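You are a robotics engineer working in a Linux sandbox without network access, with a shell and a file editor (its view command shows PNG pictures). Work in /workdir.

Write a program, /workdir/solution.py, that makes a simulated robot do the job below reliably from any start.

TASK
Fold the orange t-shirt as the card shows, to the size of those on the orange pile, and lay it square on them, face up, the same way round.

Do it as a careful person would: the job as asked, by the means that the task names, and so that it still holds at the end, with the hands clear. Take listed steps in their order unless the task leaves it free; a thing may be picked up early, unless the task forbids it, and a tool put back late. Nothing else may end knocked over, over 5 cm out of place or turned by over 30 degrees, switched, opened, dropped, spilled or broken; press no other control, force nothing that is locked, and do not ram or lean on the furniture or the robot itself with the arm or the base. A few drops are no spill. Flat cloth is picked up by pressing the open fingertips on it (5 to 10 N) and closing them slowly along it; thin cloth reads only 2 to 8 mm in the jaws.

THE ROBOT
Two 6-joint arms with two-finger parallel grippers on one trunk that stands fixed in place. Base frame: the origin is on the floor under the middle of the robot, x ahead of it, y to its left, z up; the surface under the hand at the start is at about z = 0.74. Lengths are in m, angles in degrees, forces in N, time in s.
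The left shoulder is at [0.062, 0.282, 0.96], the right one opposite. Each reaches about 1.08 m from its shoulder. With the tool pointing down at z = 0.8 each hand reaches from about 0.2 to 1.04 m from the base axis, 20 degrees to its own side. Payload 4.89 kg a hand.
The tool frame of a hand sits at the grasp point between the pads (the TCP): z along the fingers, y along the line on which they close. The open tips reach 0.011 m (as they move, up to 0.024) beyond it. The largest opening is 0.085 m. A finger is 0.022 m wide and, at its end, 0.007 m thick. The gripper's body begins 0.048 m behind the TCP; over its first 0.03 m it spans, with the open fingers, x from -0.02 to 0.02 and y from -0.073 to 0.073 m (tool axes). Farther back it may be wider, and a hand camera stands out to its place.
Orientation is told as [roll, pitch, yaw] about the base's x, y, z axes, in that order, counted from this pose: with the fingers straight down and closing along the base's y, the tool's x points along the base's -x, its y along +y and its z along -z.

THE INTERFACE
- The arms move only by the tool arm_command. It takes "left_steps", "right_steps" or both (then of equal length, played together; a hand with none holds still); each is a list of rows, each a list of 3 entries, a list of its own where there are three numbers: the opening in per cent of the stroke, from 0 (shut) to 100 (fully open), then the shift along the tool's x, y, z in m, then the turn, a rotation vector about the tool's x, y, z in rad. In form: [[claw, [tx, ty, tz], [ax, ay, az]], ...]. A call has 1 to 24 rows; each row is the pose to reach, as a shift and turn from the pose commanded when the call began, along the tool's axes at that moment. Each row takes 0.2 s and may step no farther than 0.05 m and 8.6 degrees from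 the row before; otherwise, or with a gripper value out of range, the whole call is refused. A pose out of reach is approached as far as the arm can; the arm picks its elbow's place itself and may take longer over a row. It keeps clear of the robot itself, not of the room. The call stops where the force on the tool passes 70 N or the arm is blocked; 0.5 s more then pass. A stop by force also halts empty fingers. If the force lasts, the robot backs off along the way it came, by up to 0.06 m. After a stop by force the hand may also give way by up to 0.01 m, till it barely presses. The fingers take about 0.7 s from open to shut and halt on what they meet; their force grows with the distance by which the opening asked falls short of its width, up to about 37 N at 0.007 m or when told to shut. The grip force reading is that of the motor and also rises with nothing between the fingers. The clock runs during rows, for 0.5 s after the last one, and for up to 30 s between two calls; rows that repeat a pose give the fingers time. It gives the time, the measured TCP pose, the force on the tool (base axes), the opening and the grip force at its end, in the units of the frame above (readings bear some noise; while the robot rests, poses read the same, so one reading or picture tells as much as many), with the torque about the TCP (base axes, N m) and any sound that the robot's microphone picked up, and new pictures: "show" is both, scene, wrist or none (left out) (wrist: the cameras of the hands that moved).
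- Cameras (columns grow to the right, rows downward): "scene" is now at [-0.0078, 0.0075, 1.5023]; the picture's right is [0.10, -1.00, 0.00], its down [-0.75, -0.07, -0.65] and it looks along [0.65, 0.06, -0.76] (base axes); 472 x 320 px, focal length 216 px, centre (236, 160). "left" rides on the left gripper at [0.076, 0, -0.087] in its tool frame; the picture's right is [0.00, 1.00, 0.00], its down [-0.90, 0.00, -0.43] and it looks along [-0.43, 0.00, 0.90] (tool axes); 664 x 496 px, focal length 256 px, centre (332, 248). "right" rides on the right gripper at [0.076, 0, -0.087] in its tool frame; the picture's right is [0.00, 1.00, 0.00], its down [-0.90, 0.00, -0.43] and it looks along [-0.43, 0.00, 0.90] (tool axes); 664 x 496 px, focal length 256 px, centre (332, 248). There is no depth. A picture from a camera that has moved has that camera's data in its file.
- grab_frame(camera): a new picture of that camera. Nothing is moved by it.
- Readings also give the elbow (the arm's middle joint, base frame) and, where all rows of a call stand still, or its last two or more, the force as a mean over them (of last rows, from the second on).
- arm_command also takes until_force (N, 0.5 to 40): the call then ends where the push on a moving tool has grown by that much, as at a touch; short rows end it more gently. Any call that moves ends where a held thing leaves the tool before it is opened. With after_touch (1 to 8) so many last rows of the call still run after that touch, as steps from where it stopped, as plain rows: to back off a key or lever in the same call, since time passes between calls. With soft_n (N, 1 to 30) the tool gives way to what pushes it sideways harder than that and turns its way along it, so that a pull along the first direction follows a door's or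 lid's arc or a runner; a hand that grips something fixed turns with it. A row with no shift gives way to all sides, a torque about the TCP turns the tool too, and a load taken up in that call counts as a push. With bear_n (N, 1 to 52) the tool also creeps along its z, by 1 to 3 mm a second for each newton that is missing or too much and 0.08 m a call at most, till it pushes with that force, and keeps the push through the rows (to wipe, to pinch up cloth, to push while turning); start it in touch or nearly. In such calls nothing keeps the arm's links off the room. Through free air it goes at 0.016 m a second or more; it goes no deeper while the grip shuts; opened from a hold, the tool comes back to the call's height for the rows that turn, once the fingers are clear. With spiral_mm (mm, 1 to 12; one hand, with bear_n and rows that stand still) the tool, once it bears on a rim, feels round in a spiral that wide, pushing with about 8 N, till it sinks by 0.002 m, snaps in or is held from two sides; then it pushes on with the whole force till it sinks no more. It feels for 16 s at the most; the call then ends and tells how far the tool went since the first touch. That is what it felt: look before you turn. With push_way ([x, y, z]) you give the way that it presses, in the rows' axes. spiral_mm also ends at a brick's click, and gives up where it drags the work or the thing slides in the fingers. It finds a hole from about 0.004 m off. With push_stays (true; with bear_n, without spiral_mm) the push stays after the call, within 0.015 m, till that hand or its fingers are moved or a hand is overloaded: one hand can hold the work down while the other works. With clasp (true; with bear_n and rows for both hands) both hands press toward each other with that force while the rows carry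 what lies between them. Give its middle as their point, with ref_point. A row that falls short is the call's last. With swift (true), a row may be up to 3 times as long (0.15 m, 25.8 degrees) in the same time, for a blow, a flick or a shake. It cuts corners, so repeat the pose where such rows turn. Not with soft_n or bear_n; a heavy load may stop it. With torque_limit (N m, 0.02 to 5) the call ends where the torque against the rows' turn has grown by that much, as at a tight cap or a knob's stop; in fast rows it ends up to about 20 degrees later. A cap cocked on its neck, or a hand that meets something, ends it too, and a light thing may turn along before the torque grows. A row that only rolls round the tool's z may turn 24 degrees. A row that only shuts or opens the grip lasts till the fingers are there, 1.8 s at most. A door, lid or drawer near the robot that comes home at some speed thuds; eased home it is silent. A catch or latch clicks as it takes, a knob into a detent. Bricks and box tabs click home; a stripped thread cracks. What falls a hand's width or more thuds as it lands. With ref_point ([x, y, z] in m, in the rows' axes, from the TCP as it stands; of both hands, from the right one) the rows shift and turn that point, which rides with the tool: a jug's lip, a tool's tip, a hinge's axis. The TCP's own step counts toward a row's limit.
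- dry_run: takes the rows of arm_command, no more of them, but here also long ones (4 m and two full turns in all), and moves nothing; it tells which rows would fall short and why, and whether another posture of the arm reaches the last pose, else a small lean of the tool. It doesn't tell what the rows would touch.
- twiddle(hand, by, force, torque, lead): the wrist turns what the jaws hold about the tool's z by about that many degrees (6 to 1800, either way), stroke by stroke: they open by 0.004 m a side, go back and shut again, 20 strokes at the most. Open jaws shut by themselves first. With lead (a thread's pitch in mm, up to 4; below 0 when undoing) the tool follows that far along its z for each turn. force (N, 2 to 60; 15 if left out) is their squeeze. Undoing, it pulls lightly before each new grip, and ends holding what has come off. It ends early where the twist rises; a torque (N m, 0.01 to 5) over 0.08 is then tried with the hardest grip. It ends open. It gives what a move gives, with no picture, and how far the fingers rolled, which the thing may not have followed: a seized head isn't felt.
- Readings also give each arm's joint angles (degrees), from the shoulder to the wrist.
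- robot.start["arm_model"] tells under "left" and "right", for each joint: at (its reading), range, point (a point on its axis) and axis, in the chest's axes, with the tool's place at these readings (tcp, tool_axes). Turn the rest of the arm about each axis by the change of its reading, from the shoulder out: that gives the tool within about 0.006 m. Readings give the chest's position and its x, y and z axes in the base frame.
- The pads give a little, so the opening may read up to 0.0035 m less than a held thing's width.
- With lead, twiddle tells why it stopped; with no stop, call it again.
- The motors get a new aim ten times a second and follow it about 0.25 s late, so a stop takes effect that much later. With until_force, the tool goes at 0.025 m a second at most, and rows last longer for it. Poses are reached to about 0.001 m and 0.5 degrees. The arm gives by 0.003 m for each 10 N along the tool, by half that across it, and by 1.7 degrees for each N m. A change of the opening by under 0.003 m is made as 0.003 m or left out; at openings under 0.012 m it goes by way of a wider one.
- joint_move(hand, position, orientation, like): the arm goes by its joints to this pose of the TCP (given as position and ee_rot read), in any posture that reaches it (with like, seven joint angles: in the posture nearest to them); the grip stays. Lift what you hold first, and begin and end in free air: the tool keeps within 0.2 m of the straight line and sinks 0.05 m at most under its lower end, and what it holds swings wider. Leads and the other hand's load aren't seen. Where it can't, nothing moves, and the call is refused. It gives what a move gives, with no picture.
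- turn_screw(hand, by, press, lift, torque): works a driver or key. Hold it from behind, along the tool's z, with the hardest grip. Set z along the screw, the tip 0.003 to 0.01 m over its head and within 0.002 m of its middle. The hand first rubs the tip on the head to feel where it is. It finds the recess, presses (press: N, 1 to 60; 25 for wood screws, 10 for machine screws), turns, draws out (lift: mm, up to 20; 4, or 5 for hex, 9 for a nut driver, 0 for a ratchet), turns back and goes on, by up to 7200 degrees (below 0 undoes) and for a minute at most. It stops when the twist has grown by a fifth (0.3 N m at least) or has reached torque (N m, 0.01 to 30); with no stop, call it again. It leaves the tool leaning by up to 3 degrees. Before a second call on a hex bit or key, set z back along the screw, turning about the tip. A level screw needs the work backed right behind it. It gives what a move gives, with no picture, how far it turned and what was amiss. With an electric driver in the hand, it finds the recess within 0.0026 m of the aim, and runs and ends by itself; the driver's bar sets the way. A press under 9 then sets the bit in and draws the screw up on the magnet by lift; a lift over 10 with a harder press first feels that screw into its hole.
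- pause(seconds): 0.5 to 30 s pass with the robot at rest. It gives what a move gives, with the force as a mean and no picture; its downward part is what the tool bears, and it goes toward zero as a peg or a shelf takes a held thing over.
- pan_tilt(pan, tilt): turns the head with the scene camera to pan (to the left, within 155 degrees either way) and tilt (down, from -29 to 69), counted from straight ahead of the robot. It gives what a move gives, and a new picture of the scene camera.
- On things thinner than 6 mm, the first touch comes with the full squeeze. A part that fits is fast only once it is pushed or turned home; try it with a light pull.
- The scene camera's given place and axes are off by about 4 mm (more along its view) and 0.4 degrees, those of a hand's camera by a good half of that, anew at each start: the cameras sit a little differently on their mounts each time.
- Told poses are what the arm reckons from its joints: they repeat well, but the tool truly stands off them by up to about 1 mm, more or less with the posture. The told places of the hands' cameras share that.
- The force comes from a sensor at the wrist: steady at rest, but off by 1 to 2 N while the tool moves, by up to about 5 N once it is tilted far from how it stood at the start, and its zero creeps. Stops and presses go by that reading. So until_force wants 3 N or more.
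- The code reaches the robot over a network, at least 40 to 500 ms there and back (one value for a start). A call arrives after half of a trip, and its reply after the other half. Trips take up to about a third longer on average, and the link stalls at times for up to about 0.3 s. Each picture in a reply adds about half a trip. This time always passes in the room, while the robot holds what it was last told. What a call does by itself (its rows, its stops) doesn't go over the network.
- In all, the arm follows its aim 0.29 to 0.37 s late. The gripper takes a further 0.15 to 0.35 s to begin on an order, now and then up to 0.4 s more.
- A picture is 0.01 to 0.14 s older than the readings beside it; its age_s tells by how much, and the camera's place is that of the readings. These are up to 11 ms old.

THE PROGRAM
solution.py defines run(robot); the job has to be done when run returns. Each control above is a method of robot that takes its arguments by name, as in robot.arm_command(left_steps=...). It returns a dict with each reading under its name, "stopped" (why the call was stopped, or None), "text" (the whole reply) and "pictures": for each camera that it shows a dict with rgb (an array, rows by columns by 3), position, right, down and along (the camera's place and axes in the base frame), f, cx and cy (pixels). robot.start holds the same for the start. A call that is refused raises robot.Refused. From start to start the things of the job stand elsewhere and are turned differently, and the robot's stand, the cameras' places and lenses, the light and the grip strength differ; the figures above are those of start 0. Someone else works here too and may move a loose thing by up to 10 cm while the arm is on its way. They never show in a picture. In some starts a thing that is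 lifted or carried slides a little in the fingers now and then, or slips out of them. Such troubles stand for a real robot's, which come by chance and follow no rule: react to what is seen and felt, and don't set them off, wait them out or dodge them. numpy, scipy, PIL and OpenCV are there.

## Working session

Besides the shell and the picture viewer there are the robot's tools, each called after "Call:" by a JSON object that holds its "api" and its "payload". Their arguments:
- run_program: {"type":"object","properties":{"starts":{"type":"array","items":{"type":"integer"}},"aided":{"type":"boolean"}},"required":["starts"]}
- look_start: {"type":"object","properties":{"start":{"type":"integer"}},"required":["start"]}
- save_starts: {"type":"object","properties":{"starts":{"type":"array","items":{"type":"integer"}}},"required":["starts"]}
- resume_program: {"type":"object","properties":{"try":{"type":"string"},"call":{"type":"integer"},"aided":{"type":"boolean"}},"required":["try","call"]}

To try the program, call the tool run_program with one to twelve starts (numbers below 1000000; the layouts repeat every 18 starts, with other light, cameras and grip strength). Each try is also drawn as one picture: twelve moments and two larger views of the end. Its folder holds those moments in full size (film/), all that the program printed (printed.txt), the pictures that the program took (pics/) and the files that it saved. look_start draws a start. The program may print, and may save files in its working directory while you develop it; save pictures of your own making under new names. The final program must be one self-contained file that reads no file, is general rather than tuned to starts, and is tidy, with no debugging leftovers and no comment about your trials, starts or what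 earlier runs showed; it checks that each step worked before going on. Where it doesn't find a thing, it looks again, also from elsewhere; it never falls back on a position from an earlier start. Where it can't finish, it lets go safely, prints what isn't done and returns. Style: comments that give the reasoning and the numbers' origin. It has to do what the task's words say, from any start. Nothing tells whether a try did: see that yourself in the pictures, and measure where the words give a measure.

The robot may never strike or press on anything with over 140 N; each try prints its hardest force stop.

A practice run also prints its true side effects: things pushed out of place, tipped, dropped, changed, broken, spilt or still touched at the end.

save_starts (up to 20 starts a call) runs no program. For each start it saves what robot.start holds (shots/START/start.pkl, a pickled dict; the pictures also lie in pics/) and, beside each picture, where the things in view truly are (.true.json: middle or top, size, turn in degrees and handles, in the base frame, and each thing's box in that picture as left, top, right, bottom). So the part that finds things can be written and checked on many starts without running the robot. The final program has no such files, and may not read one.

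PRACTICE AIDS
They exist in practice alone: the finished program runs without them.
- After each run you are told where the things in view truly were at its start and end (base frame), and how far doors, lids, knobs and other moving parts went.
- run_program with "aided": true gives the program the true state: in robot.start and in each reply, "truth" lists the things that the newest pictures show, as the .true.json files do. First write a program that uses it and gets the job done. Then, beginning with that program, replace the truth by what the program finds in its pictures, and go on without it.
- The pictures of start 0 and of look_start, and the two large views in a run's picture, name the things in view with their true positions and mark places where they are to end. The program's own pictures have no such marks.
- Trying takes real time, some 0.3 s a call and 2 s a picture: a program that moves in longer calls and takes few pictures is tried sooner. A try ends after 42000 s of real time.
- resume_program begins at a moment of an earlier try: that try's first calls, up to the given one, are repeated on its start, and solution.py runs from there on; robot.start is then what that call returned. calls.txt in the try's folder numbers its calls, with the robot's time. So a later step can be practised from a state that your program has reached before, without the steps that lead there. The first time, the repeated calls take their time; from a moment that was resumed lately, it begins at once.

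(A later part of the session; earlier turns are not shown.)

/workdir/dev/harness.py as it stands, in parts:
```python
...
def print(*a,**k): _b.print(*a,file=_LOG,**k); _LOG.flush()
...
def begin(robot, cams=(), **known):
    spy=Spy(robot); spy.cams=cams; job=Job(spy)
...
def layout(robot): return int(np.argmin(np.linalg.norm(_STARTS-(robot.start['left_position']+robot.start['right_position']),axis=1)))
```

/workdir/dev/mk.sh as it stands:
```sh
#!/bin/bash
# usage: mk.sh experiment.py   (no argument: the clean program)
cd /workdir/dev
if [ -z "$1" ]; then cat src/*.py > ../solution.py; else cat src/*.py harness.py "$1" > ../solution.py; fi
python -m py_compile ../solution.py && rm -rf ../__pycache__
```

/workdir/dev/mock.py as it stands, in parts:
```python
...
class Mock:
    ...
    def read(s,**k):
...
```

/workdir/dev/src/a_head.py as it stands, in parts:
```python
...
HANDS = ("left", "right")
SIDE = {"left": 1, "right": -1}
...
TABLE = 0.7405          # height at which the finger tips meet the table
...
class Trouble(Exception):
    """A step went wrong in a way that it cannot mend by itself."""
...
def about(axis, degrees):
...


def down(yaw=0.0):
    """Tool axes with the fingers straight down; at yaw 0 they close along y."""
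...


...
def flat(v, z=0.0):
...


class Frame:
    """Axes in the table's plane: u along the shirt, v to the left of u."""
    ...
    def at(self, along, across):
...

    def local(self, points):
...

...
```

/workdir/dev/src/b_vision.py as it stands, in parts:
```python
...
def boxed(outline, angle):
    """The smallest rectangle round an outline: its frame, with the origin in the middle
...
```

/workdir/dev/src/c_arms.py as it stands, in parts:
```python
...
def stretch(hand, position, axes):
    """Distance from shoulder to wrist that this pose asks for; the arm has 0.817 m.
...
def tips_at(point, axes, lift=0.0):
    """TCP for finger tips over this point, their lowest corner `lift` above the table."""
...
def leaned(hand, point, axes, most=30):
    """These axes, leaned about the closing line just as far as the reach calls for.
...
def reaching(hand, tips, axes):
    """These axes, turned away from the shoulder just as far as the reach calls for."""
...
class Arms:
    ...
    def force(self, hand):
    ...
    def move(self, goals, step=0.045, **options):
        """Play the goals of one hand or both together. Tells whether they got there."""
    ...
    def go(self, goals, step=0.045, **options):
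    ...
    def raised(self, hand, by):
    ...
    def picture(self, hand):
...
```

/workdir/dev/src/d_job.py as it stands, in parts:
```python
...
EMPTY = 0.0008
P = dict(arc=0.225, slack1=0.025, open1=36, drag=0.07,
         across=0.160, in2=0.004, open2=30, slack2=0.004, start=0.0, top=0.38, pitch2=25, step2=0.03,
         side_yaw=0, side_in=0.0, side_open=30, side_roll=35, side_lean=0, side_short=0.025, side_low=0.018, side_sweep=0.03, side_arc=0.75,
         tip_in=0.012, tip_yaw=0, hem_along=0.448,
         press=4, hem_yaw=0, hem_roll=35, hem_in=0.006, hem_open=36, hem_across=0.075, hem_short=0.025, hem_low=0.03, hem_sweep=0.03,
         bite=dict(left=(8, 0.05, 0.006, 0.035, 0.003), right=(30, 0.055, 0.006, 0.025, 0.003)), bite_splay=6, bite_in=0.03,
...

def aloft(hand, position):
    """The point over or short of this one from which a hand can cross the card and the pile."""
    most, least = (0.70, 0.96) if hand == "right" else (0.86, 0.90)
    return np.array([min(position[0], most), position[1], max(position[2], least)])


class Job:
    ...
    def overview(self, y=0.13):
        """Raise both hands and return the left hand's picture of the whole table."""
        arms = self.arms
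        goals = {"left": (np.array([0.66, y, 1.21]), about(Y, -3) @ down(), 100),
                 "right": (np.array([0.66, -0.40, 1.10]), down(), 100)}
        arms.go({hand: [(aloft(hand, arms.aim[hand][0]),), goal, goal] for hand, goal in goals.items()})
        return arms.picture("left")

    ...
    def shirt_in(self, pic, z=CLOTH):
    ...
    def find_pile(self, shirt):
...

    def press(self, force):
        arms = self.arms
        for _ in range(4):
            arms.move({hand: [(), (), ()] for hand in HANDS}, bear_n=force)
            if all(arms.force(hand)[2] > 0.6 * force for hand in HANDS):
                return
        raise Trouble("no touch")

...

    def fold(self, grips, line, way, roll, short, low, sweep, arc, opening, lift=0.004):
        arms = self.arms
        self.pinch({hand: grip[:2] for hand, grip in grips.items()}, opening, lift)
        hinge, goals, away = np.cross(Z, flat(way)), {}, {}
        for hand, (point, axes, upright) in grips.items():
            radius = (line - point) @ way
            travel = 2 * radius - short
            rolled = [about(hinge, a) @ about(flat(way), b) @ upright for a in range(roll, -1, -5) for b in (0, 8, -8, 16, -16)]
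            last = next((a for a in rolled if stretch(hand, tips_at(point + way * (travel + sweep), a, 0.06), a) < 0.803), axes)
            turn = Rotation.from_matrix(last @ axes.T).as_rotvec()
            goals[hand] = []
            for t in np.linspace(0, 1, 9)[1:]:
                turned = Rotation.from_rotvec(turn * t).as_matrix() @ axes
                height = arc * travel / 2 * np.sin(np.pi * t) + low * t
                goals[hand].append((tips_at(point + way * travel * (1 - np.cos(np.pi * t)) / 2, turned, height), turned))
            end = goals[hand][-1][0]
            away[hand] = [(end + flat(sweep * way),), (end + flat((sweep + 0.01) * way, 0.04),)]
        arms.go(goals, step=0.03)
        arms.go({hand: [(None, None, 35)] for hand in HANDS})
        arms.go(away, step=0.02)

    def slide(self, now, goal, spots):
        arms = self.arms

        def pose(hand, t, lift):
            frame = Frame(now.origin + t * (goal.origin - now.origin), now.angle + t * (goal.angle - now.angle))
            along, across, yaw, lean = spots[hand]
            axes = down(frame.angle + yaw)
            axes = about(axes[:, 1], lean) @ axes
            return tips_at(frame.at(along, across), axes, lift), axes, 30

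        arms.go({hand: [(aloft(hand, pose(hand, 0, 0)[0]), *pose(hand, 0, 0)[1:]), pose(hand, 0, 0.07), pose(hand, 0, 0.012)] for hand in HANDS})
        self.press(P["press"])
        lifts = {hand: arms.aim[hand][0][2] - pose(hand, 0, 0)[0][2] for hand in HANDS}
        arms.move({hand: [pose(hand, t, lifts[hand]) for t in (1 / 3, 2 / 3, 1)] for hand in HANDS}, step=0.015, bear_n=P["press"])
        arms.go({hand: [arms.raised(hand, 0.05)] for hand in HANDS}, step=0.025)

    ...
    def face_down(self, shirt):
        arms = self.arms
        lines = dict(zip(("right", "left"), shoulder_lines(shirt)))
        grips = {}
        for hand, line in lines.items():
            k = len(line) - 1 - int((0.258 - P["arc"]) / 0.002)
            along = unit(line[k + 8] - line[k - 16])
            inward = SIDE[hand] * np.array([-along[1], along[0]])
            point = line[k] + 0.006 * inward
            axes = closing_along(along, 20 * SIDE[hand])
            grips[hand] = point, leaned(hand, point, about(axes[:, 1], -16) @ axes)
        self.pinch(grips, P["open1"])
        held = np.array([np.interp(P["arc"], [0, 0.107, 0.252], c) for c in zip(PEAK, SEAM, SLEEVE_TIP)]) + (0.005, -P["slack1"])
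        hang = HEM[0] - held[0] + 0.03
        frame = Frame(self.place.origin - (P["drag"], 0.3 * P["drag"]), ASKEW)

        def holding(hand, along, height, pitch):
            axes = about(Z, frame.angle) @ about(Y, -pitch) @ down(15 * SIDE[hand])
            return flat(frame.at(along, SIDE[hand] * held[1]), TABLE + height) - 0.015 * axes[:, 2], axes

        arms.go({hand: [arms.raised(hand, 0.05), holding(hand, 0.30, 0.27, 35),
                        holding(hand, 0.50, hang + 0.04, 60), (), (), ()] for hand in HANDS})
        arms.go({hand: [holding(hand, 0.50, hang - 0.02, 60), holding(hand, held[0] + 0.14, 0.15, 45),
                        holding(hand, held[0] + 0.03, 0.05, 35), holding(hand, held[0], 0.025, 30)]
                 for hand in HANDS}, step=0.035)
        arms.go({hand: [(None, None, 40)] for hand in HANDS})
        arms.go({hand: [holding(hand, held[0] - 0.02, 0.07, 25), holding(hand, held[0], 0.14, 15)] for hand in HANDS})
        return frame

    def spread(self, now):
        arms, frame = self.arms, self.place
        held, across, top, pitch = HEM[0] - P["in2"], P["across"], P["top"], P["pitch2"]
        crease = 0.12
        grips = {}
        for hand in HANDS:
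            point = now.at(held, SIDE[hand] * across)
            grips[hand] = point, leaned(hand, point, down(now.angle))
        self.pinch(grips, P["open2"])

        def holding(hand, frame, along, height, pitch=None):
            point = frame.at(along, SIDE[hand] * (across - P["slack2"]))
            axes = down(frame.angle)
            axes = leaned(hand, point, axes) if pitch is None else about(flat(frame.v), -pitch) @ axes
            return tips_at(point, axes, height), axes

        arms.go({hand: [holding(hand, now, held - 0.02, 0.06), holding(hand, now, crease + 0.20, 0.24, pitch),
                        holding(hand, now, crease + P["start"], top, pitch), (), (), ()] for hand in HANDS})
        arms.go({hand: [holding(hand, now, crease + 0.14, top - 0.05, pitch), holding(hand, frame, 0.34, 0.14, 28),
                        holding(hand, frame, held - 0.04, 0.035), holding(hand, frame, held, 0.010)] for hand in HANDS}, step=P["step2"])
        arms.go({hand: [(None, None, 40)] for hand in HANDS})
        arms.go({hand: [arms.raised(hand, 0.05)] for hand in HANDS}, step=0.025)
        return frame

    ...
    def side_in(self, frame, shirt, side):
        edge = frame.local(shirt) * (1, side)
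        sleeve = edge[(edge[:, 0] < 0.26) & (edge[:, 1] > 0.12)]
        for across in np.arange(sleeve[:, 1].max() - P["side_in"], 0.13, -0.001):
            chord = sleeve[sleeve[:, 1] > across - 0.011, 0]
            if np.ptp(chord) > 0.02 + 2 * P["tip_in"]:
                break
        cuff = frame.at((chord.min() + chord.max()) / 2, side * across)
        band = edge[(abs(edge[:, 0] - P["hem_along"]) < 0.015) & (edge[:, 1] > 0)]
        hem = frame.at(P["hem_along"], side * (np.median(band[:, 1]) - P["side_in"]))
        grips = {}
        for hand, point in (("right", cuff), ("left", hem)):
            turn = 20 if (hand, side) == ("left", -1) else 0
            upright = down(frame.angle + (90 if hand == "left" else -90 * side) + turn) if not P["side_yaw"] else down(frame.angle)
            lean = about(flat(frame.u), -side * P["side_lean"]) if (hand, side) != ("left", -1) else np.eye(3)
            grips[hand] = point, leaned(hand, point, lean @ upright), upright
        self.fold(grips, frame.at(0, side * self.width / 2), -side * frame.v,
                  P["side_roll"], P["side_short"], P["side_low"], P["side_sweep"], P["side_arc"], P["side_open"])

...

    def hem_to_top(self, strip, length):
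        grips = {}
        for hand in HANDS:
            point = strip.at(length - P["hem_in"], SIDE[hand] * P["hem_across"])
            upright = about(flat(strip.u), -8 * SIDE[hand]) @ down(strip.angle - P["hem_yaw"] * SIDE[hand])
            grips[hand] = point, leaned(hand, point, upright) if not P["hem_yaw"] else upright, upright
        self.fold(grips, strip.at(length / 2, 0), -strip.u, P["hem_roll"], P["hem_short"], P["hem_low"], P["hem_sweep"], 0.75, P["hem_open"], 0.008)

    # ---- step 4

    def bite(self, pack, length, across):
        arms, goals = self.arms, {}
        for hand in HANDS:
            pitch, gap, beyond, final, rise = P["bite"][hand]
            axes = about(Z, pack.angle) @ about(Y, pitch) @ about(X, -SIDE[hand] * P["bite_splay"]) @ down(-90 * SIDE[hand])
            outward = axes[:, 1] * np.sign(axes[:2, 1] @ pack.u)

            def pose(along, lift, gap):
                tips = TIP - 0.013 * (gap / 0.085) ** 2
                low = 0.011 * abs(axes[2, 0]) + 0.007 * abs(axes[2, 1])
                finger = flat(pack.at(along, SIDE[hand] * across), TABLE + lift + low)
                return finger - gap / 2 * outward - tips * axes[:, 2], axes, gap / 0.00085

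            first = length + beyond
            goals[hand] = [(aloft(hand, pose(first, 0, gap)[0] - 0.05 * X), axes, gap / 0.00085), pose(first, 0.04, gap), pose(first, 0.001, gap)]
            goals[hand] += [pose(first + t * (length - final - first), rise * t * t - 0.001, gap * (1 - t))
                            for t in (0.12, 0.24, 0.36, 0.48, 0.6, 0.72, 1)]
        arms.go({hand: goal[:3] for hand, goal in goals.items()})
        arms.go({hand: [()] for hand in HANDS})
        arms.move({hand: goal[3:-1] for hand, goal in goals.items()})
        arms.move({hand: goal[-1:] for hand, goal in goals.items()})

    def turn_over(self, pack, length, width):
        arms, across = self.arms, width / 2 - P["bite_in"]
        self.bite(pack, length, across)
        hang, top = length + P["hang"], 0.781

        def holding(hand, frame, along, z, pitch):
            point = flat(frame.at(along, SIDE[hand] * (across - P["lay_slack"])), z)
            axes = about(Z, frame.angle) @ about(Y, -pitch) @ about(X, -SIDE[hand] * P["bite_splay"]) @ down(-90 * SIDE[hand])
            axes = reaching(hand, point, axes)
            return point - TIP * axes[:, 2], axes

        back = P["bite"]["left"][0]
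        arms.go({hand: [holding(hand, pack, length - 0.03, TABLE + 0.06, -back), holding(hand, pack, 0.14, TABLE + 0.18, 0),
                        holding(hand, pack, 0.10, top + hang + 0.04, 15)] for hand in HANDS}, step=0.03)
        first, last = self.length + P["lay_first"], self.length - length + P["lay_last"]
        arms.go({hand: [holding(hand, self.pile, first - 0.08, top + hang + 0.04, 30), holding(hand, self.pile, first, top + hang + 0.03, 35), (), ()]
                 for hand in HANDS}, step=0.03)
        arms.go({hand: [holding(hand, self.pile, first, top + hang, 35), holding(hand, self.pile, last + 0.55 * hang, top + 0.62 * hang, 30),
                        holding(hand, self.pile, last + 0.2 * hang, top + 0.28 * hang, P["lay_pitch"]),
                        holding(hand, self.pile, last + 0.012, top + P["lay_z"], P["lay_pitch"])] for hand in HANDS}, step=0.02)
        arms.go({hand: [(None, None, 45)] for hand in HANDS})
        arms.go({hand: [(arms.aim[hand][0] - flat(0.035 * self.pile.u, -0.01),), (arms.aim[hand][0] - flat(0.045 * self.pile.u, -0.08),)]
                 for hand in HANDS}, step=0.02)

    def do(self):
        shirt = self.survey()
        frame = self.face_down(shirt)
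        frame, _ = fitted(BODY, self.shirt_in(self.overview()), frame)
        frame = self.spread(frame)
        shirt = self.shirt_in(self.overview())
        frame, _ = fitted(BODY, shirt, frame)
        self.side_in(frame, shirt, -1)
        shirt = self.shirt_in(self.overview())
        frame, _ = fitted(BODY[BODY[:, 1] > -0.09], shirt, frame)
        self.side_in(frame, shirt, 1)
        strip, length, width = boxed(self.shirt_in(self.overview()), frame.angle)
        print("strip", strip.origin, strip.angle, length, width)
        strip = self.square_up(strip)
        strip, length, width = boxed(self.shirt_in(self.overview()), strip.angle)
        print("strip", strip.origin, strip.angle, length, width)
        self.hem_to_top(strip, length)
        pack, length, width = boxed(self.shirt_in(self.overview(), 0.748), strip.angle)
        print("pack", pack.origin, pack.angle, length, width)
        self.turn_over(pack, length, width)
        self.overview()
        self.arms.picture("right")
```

View /workdir/dev/out/a.png

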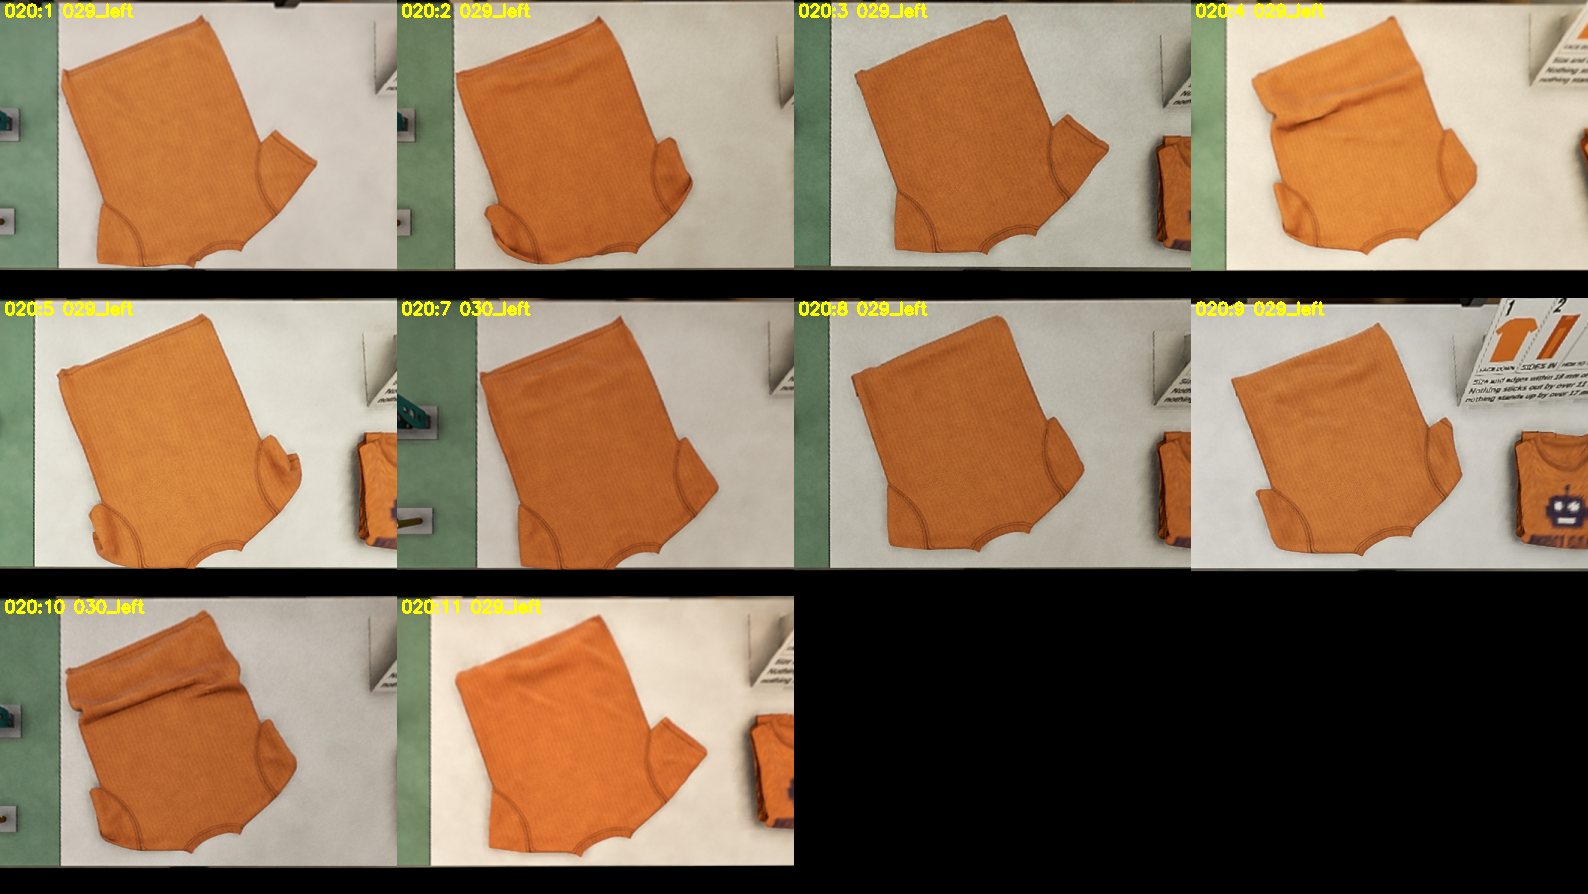

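```bash
cd /workdir/dev; python - <<'E'
import re
s=open('src/d_job.py').read()
a=s.index('P = dict('); b=s.index('def aloft')
s=s[:a]+'''P = dict(arc=0.225, slack1=0.025, open1=36, drag=0.035, far1=0.56, touch1=0.50,
         across=0.158, in2=0.010, open2=30, slack2=0.004, start=-0.10, top=0.33, pitch2=25, step2=0.03,
         side_in=0.014, side_open=24, side_roll=35, side_short=0.005, side_low=0.018, side_sweep=0.03, side_arc=0.75,
         tip_in=0.012, hem_along=0.44,
         press=4, hem_roll=35, hem_in=0.02, hem_open=30, hem_inset=0.012, nose=0.227, hem_low=0.03, hem_sweep=0.03,
         bite=(20, 0.052, 0.006, 0.028, 0.003), bite_splay=6, bite_in=0.03,
         hang=-0.008, lay_slack=0.0, lay_first=0.015, lay_last=0.023, lay_pitch=25, lay_z=0.022)


'''+s[b:]
s=s.replace('''"right": (np.array([0.66, -0.40, 1.10]), down(), 100)}''','''"right": (np.array([0.61, -0.42 if self.pile is None else self.pile.at(0.12, 0)[1], 1.10]), down(), 100)}''')
a=s.index('    def press('); b=s.index('    def fold(')
s=s[:a]+'''    def press(self, hands, force):
        arms = self.arms
        for _ in range(4):
            arms.move({hand: [(), (), ()] for hand in hands}, bear_n=force)
            if all(arms.force(hand)[2] > 0.6 * force for hand in hands):
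                return
        raise Trouble("no touch")

    def pinch(self, grips, opening, lift=0.004):
        """Press the open tips on the cloth at each hand's (point, axes, inward) and shut them."""
        arms = self.arms
        arms.go({hand: [(aloft(hand, tips_at(point, axes)), axes, opening)] for hand, (point, axes, _) in grips.items()})
        for _ in range(3):
            arms.go({hand: [(tips_at(point, axes, 0.04), axes, opening), (tips_at(point, axes, lift),)]
                     for hand, (point, axes, _) in grips.items()})
            self.press(grips, 7)
            arms.move({hand: [(None, None, 0)] for hand in grips}, bear_n=7)
            grips = {hand: (point + 0.005 * inward, axes, inward) for hand, (point, axes, inward) in grips.items()
                     if arms.width(hand) < EMPTY}
            if not grips:
                return
            print("note retry", list(grips))
            arms.go({hand: [arms.raised(hand, 0.03)] for hand in grips})
        raise Trouble("no pinch")

'''+s[b:]
s=s.replace("self.pinch({hand: grip[:2] for hand, grip in grips.items()}, opening, lift)","self.pinch({hand: (*grip[:2], way) for hand, grip in grips.items()}, opening, lift)")
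s=s.replace('self.press(P["press"])','self.press(HANDS, P["press"])')
s=s.replace("grips[hand] = point, leaned(hand, point, about(axes[:, 1], -16) @ axes)","grips[hand] = point, leaned(hand, point, about(axes[:, 1], -16) @ axes), inward")
s=s.replace('''            return flat(frame.at(along, SIDE[hand] * held[1]), TABLE + height) - 0.015 * axes[:, 2], axes
''','''            point = flat(frame.at(along, SIDE[hand] * held[1]), TABLE + height)
            axes = reaching(hand, point + 0.009 * axes[:, 2], axes)
            return point - 0.015 * axes[:, 2], axes
''')
s=s.replace('holding(hand, 0.50, hang + 0.04, 60)','holding(hand, P["far1"], hang + 0.04, 60)').replace('holding(hand, 0.50, hang - 0.02, 60)','holding(hand, P["touch1"], hang - 0.02, 60)')
s=s.replace("grips[hand] = point, leaned(hand, point, down(now.angle))","grips[hand] = point, leaned(hand, point, down(now.angle)), -now.u")
a=s.index('            turn = 20 if'); b=s.index('        self.fold(grips, frame.at(0')
s=s[:a]+'''            grips[hand] = point, leaned(hand, point, down(frame.angle)), down(frame.angle)
'''+s[b:]
a=s.index('    def hem_to_top('); b=s.index('    # ---- step 4')
s=s[:a]+'''    def hem_to_top(self, strip, outline):
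        edge, grips = strip.local(outline), {}
        hem = np.median(edge[(edge[:, 0] > 0.35) & (abs(edge[:, 1]) < 0.07), 0])
        for hand in HANDS:
            across = edge[:, 1] * SIDE[hand]
            side = np.median(across[(abs(edge[:, 0] - hem + 0.03) < 0.015) & (across > 0)])
            point = strip.at(hem - P["hem_in"], SIDE[hand] * (side - P["hem_inset"]))
            upright = about(flat(strip.u), -8 * SIDE[hand]) @ down(strip.angle - 90 * SIDE[hand])
            grips[hand] = point, upright, upright
            print("note hem", hem, side)
        self.fold(grips, strip.at(P["nose"], 0), -strip.u, P["hem_roll"], 0.005, P["hem_low"], P["hem_sweep"], 0.75, P["hem_open"], 0.008)

'''+s[b:]
s=s.replace('P["bite"][hand]','P["bite"]').replace('P["bite"]["left"][0]','P["bite"][0]')
s=s.replace('''        first, last = self.length + P["lay_first"], self.length - length + P["lay_last"]
''','''        last = (self.length - length - 0.015) / 2 + P["lay_last"] - 0.012
        first = next(a for a in np.arange(self.length + P["lay_first"], 0.1, -0.004)
                     if stretch("left", *holding("left", self.pile, a, top + hang + 0.03, 35)) < 0.808)
        print("note lay", first, last)
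''')
a=s.index('        strip, length, width = boxed(self.shirt_in(self.overview()), strip.angle)'); 
s=s[:a]+'''        shirt = self.shirt_in(self.overview())
        strip, length, width = boxed(shirt, strip.angle)
        print("strip", strip.origin, strip.angle, length, width)
        self.hem_to_top(strip, shirt)
        shirt = self.shirt_in(self.overview(), 0.748)
        edge = strip.local(shirt)
        nose = edge[(edge[:, 0] > 0.15) & (abs(edge[:, 1]) < 0.08)]
        slope, length = np.polyfit(nose[:, 1], nose[:, 0], 1)
        sides = [np.median(edge[(abs(edge[:, 0] - length + 0.04) < 0.02) & (edge[:, 1] * s > 0), 1]) for s in (1, -1)]
        pack, width = Frame(strip.at(0, np.mean(sides)), strip.angle), sides[0] - sides[1]
        print("pack", pack.origin, pack.angle, length, width, slope, boxed(shirt, strip.angle)[1:])
        self.find_pile(shirt)
        print("note pile", self.pile.origin, self.pile.angle, self.length, self.width)
        self.turn_over(pack, length, width)
        self.overview()
        self.arms.picture("right")
'''
s=s.replace("frame.at(0, side * self.width / 2)","frame.at(0, side * 0.1075)")
open('src/d_job.py','w').write(s)
E
cat > e5.py <<'E'
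V={0:{},
1:dict(drag=0.02,top=0.32,start=-0.12,hem_along=0.42,hem_inset=0.008,bite=(8,0.05,0.006,0.035,0.003)),
2:dict(drag=0.05,top=0.31,start=-0.14,far1=0.54,touch1=0.47,side_low=0.012,hem_inset=0.02,bite=(30,0.055,0.006,0.025,0.003)),
3:dict(far1=0.58,touch1=0.52,top=0.34,start=-0.06,side_roll=45,hem_inset=0.03,hem_sweep=0.045),
4:dict(drag=0.02,top=0.33,start=-0.06,hem_along=0.40,side_short=0.012,hem_low=0.02,bite=(30,0.055,0.006,0.025,0.003)),
5:dict(drag=0.05,far1=0.58,touch1=0.52,side_sweep=0.045,side_low=0.012,hem_inset=0.008,hem_low=0.02,hem_sweep=0.045,bite_in=0.02),
6:dict(top=0.32,start=-0.10,far1=0.54,touch1=0.47,hem_along=0.452,side_short=0.012,hem_in=0.015,hem_open=24,bite=(8,0.05,0.006,0.035,0.003),bite_in=0.04),
7:dict(drag=0.02,top=0.34,start=-0.08,side_in=0.012,side_open=20,hem_inset=0.02,hem_roll=45,bite_in=0.02),
8:dict(top=0.30,start=-0.16,hem_along=0.42,side_roll=20,side_sweep=0.04,hem_roll=20,hem_sweep=0.04,bite=(30,0.045,0.006,0.02,0.003)),
9:dict(drag=0.05,top=0.32,start=-0.08,side_short=0.012,side_low=0.025,hem_inset=0.008,hem_in=0.025,hem_open=40,lay_z=0.03),
10:dict(drag=0.02,top=0.31,start=-0.11,far1=0.58,touch1=0.52,hem_along=0.43,side_in=0.018,side_open=32,hem_inset=0.02,lay_slack=0.004),
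11:dict(top=0.35,start=-0.03,hem_along=0.43,side_sweep=0.0,hem_sweep=0.0,bite=(15,0.06,0.006,0.035,0.003),lay_first=0.035)}
def run(robot):
    P.update(V.get(layout(robot),{}))
    job=begin(robot)
    try: job.do()
    except Exception as e:
        import traceback; print(traceback.format_exc()); _b.print('ERR',repr(e))
E
python m2.py e5.py 0 1 2 3 4 5 6 7 8 9 10 11 2>&1 | cut -c1-250 | head -70; cat mock.py | head -120
```

```text
  0 face_down D right 0.805 call 8 row 15
  0 spread D right 0.802 call 18 row 1
  0 side_in D left 0.801 call 25 row 3
  0 side_in -gap -0.022 elbow-w2 call 31 row 3 | D left 0.803 call 39 row 4
  0 square_up D left 0.808 call 40 row 3
  0 hem_to_top -card 0.019 right cam call 52 row 1
  0 turn_over joint right -7.073 q3 call 66 row 1
  1 face_down D right 0.81 call 8 row 18
  1 spread D right 0.8 call 15 row 6
  1 side_in D left 0.801 call 25 row 3
  1 side_in -gap -0.027 elbow-w2 call 31 row 3
  1 square_up D left 0.809 call 40 row 3
  1 turn_over D left 0.806 call 63 row 22
  2 side_in -lantern -0.025 left w1 call 30 row 0 | D left 0.803 call 25 row 3
  2 side_in -gap -0.026 elbow-w2 call 31 row 3 | D left 0.809 call 39 row 4
  2 square_up D left 0.815 call 40 row 3
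  2 turn_over -gap -0.033 w2-upper call 66 row 2 | D left 0.806 call 63 row 21
  2 end -gap -0.036 w2-w2 call 67 row 0
  3 face_down D right 0.817 call 8 row 18
  3 spread D right 0.806 call 18 row 1
  3 side_in D left 0.801 call 25 row 3
  3 side_in -gap -0.011 elbow-w2 call 31 row 3 | D left 0.804 call 39 row 4
  3 square_up D left 0.808 call 40 row 3
  3 turn_over D left 0.805 call 63 row 16 | joint right -6.129 q3 call 66 row 1
  4 face_down D right 0.813 call 8 row 16
  4 spread D right 0.803 call 15 row 6
  4 side_in D left 0.804 call 25 row 3
  4 side_in -gap -0.035 fore-w2 call 33 row 17 | D left 0.807 call 39 row 4
  4 square_up D left 0.821 call 40 row 3
  4 turn_over -gap -0.027 w2-w2 call 66 row 5 | D left 0.806 call 64 row 9
  4 end -gap -0.027 w2-w2 call 67 row 0
  5 face_down D right 0.805 call 8 row 16
  5 spread D right 0.801 call 21 row 1
  5 side_in D left 0.801 call 25 row 3
  5 side_in -gap -0.018 elbow-w2 call 31 row 3
  5 turn_over joint right -7.279 q3 call 66 row 1
  6 spread D right 0.805 call 18 row 1
  6 side_in D left 0.803 call 25 row 3
  6 side_in -gap -0.02 elbow-w2 call 33 row 17
  6 turn_over -gap -0.043 w2-w2 call 66 row 5 | D left 0.804 call 63 row 18
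  6 end -gap -0.04 w2-w2 call 67 row 0
  7 face_down D right 0.805 call 8 row 18
  7 spread D right 0.805 call 18 row 1
  7 side_in D left 0.801 call 25 row 3
  7 side_in -gap -0.041 elbow-w2 call 31 row 3 | D left 0.803 call 39 row 4
  7 square_up D left 0.81 call 40 row 3
  7 turn_over D left 0.807 call 63 row 21
  8 face_down D right 0.805 call 8 row 16
  8 spread D right 0.805 call 18 row 1
  8 side_in -gap -0.039 fore-w2 call 33 row 15
  8 square_up D left 0.801 call 40 row 3
  8 turn_over D left 0.806 call 63 row 18 | joint right -6.845 q3 call 66 row 1
  9 face_down -card -0.014 right jaw call 7 row 0 | D right 0.804 call 8 row 17
  9 spread -card -0.005 right w1 call 19 row 21 | D right 0.801 call 15 row 5
  9 side_in D left 0.802 call 25 row 3
  9 side_in -gap -0.019 elbow-w2 call 31 row 2 | D right 0.811 call 33 row 14
  9 hem_to_top -card 0.018 right cam call 49 row 3 | D right 0.813 call 49 row 5
  9 turn_over joint right -7.866 q3 call 66 row 1
  10 face_down D right 0.83 call 8 row 19
  10 spread D right 0.8 call 15 row 6
  10 side_in -gap -0.027 elbow-w2 call 31 row 3 | D left 0.801 call 39 row 4
  10 square_up D left 0.813 call 40 row 3
  10 turn_over -gap -0.029 w2-upper call 66 row 3 | D left 0.806 call 63 row 18
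  10 end -gap -0.033 w2-w2 call 67 row 0
  11 face_down D right 0.805 call 8 row 16
  11 spread D right 0.805 call 18 row 1
  11 side_in D left 0.8 call 25 row 3
  11 side_in -gap -0.036 elbow-w2 call 33 row 15
  11 turn_over D left 0.806 call 64 row 1
"""kinematic stand-in: checks rows, reach, joint limits, gaps; draws flat pictures"""
import numpy as np,cv2,json,pickle
from scipy.spatial.transform import Rotation as Rot
from ik2 import joints
from caps import caps,gap
from base import rot,DOWN
LIM=np.array([[-170,170],[-95,112],[2,164],[-66,273],[-170,170],[-175,175]])
EDGE={0:.495,1:.345,2:.345,4:.395,7:.295,9:.495,12:.445,14:.345,17:.495,3:.445,5:.395,6:.395,8:.445,10:.345,11:.445,13:.395,15:.395,16:.395}
def things(i):
    T={}
    for c in ('scene','left','right'):
        for t in json.load(open('/workdir/dev/../shots/%d/pics/000_%s.true.json'%(i,c)))['things']:
            T[t['name']+('top' if t['name'].startswith('folded') and t['centre'][2]>0.76 else '')]=t
    return T
def rect(c,yaw,l,w):
    a=np.radians(yaw); u=np.array([np.cos(a),np.sin(a)]); v=np.array([-u[1],u[0]])
    return np.array([np.array(c[:2])+i*l/2*u+j*w/2*v for i,j in ((1,1),(-1,1),(-1,-1),(1,-1))])
CRUMPLE=np.load('/workdir/dev/crumple.npy')
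class Mock:
    class Refused(Exception): pass
    def __init__(s,i,verbose=False):
        st=pickle.load(open('/workdir/shots/%d/start.pkl'%i,'rb')); s.T=things(i); s.verbose=verbose
        s.pose={h:(np.array(st[h+'_position']),rot(*st[h+'_ee_rot']),100) for h in ('left','right')}
        s.edge=s.T['teal lantern rib']['centre'][1]*0+EDGE[i]; s.t=0; s.n=0; s.worst={}
        t=s.T['orange t-shirt']; o=np.array(t['own_corners'])[:,:2]; o0=np.array([[0.534,0.212],[0.478,-0.074],[0.702,-0.138],[0.622,0.257]])
        M,_=cv2.estimateAffinePartial2D(o0.astype('f4'),o.astype('f4'),method=cv2.LMEDS); s.shirt=CRUMPLE@M[:,:2].T+M[:,2]; s.shirt_z=0.742
        p=s.T['folded orange t-shirttop']; s.pile=rect(p['centre'],p['yaw']+90,0.235,0.205)
        c=s.T.get('folding card') or dict(centre=[0.87,{7:-0.48,9:-0.26,10:-0.476,11:-0.44,8:-0.45}.get(i,p['centre'][1]+0.03)],yaw=-90)
        s.card=c; a=np.radians(c['yaw']+90); s.cu=np.array([np.cos(a),np.sin(a),0]); s.cv=np.array([-np.sin(a),np.cos(a),0])
        s.cardpts=np.array([np.r_[c['centre'][:2],0.74]+s.cu*t*0.079+s.cv*w+(0,0,0.205*(1-abs(t))) for t in np.linspace(-1,1,31) for w in np.linspace(-.16,.16,23)])
        from scipy.spatial import cKDTree; s.ctree=cKDTree(s.cardpts)
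        s.start=s.read(); s.hook=None
    def read(s,**k):
        r=dict(time=s.t,stopped=None,text='',pictures={},**k)
        for h,(p,R,c) in s.pose.items():
            r[h+'_position']=p.round(4).tolist(); r[h+'_ee_rot']=Rot.from_matrix(R@DOWN).as_euler('xyz',degrees=True).round(2).tolist()
            r[h+'_wrist_force']=[0,0,k.get('F',0)]; r[h+'_grip_width']=max(0.004,c*0.000853); r[h+'_finger_force']=0
        return r
    def note(s,key,val,txt):
        if key not in s.worst or val>s.worst[key][0]: s.worst[key]=(round(float(val),3),txt)
    def arm_command(s,left_steps=None,right_steps=None,**kw):
        S={h:r for h,r in (('left',left_steps),('right',right_steps)) if r}; s.n+=1
        n=len(next(iter(S.values()))); assert 1<=n<=24 and all(len(r)==n for r in S.values())
        base=dict(s.pose)
        for k in range(n):
            for h,rows in S.items():
                c,t,w=rows[k]; p0,R0,_=base[h]; assert 0<=c<=100
                p=p0+R0@t; R=R0@Rot.from_rotvec(w).as_matrix(); pp,RR,_=s.pose[h]
                rv=np.degrees(Rot.from_matrix(RR.T@R).as_rotvec())
                assert np.linalg.norm(p-pp)<=0.05 and (np.linalg.norm(rv)<=8.6 or np.linalg.norm(rv[:2])<1e-3 and abs(rv[2])<=24),(k,p-pp,rv)
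                s.pose[h]=(p,R,c); q,D=joints(h,p,R)
                s.note('D '+h,D,'call %d row %d'%(s.n,k))
                over=np.maximum(LIM[:,0]-q,q-LIM[:,1]); over[2]=q[2]-164; s.note('joint '+h,over.max(),'q%d call %d row %d'%(over.argmax()+1,s.n,k))
                s.note('sing '+h,abs(q[4]-90),'call %d'%s.n)
            C={h:caps(h,*s.pose[h][:2])[0] for h in s.pose}
            g=gap(C['left'],C['right']); s.note('-gap',-g[0],'%s call %d row %d'%(g[1],s.n,k))
            for h in S:
                for name,(a,b,r) in C[h].items():
                    P=a+(b-a)*np.linspace(0,1,12)[:,None]
                    s.note('-card',r-s.ctree.query(P)[0].min(),'%s %s call %d row %d'%(h,name,s.n,k))
                    s.note('-lantern',r-np.hypot(np.maximum(s.edge+0.085-P[:,1],0),np.maximum(P[:,2]-0.885,0))[P[:,0]>0.42].min(initial=9),'%s %s call %d row %d'%(h,name,s.n,k))
                    if name=='fing': continue
                    d=np.hypot(np.maximum(0.43-P[:,0],0),np.maximum(P[:,2]-0.74,0)).min()-r
                    s.note('-table',-d,'%s %s call %d row %d'%(h,name,s.n,k))
        if 'bear_n' in kw:
            for h in S:
                p,R,c=s.pose[h]; s.pose[h]=(p+0.001*R[:,2],R,c)
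        s.t+=0.2*n+0.5
        if s.hook: s.hook(s)
        return s.read(F=kw.get('bear_n',0))
    def pause(s,seconds): s.t+=seconds; s.n+=1; return s.read()
    def dry_run(s,**k): s.n+=1; return dict(text='every row is in reach')
    def grab_frame(s,camera):
        s.n+=1
        if camera=='scene': return dict(pictures={})
        p,R,c=s.pose[camera]
        pic=dict(position=p+R@(0.076,0,-0.087),right=R[:,1],down=R@(-0.903,0,-0.43),along=R@(-0.43,0,0.903),f=256.,cx=332.,cy=248.)
        u,v=np.meshgrid(np.arange(664)+.5,np.arange(496)+.5)
        ray=pic['along']+((u-332)/256)[...,None]*pic['right']+((v-248)/256)[...,None]*pic['down']
        img=np.zeros((496,664,3),np.uint8)+np.uint8((95,88,80))
        def paint(poly,z,col):
            P=pic['position'][:2]+ray[...,:2]*((z-pic['position'][2])/np.minimum(ray[...,2],-1e-3))[...,None]
            m=np.zeros((1200,2400),np.uint8); cv2.fillPoly(m,[np.int32(np.c_[poly[:,1]+1.2,poly[:,0]]*1000*8)],255,8,3)
            k=cv2.remap(m,np.float32((P[...,1]+1.2)*1000),np.float32(P[...,0]*1000),cv2.INTER_LINEAR)>127; img[k]=col
        paint(rect((0.711,s.edge+0.4),0,0.562,0.8),0.74,(95,135,105)); paint(rect((0.711,s.edge-0.52),0,0.562,1.04),0.74,(215,208,200))
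        paint(s.pile,0.778,(200,105,45)); paint(s.shirt,s.shirt_z,(200,105,45))
        for t in np.arange(-0.14,0.15,0.012): paint(rect(np.r_[s.card['centre'][:2],0]-0.06*s.cu+t*s.cv,0,0.02,0.005),0.74,(40,40,40))
        pic['rgb']=img
        return dict(pictures={camera:pic},text='')
    def report(s,tag=''):
        print(tag,' | '.join('%s %s %s'%(k,*v) for k,v in sorted(s.worst.items()) if not(k.startswith('sing') and v[0]<55 or k.startswith('joint') and v[0]<-8 or k.startswith('D') and v[0]<0.80 or k=='-gap' and v[0]<-0.05 or k in('-table','-card','-lantern') and v[0]<-0.025))); s.worst={}
```

```bash
cd /workdir/dev; sed -i 's/^10:dict(drag=0.02,top=0.31,start=-0.11,far1=0.58,touch1=0.52/10:dict(drag=0.02,top=0.31,start=-0.11,far1=0.55,touch1=0.49/' e5.py; ./mk.sh e5.py; cp e5.py e5_022.py
```

```text
(no output)
```

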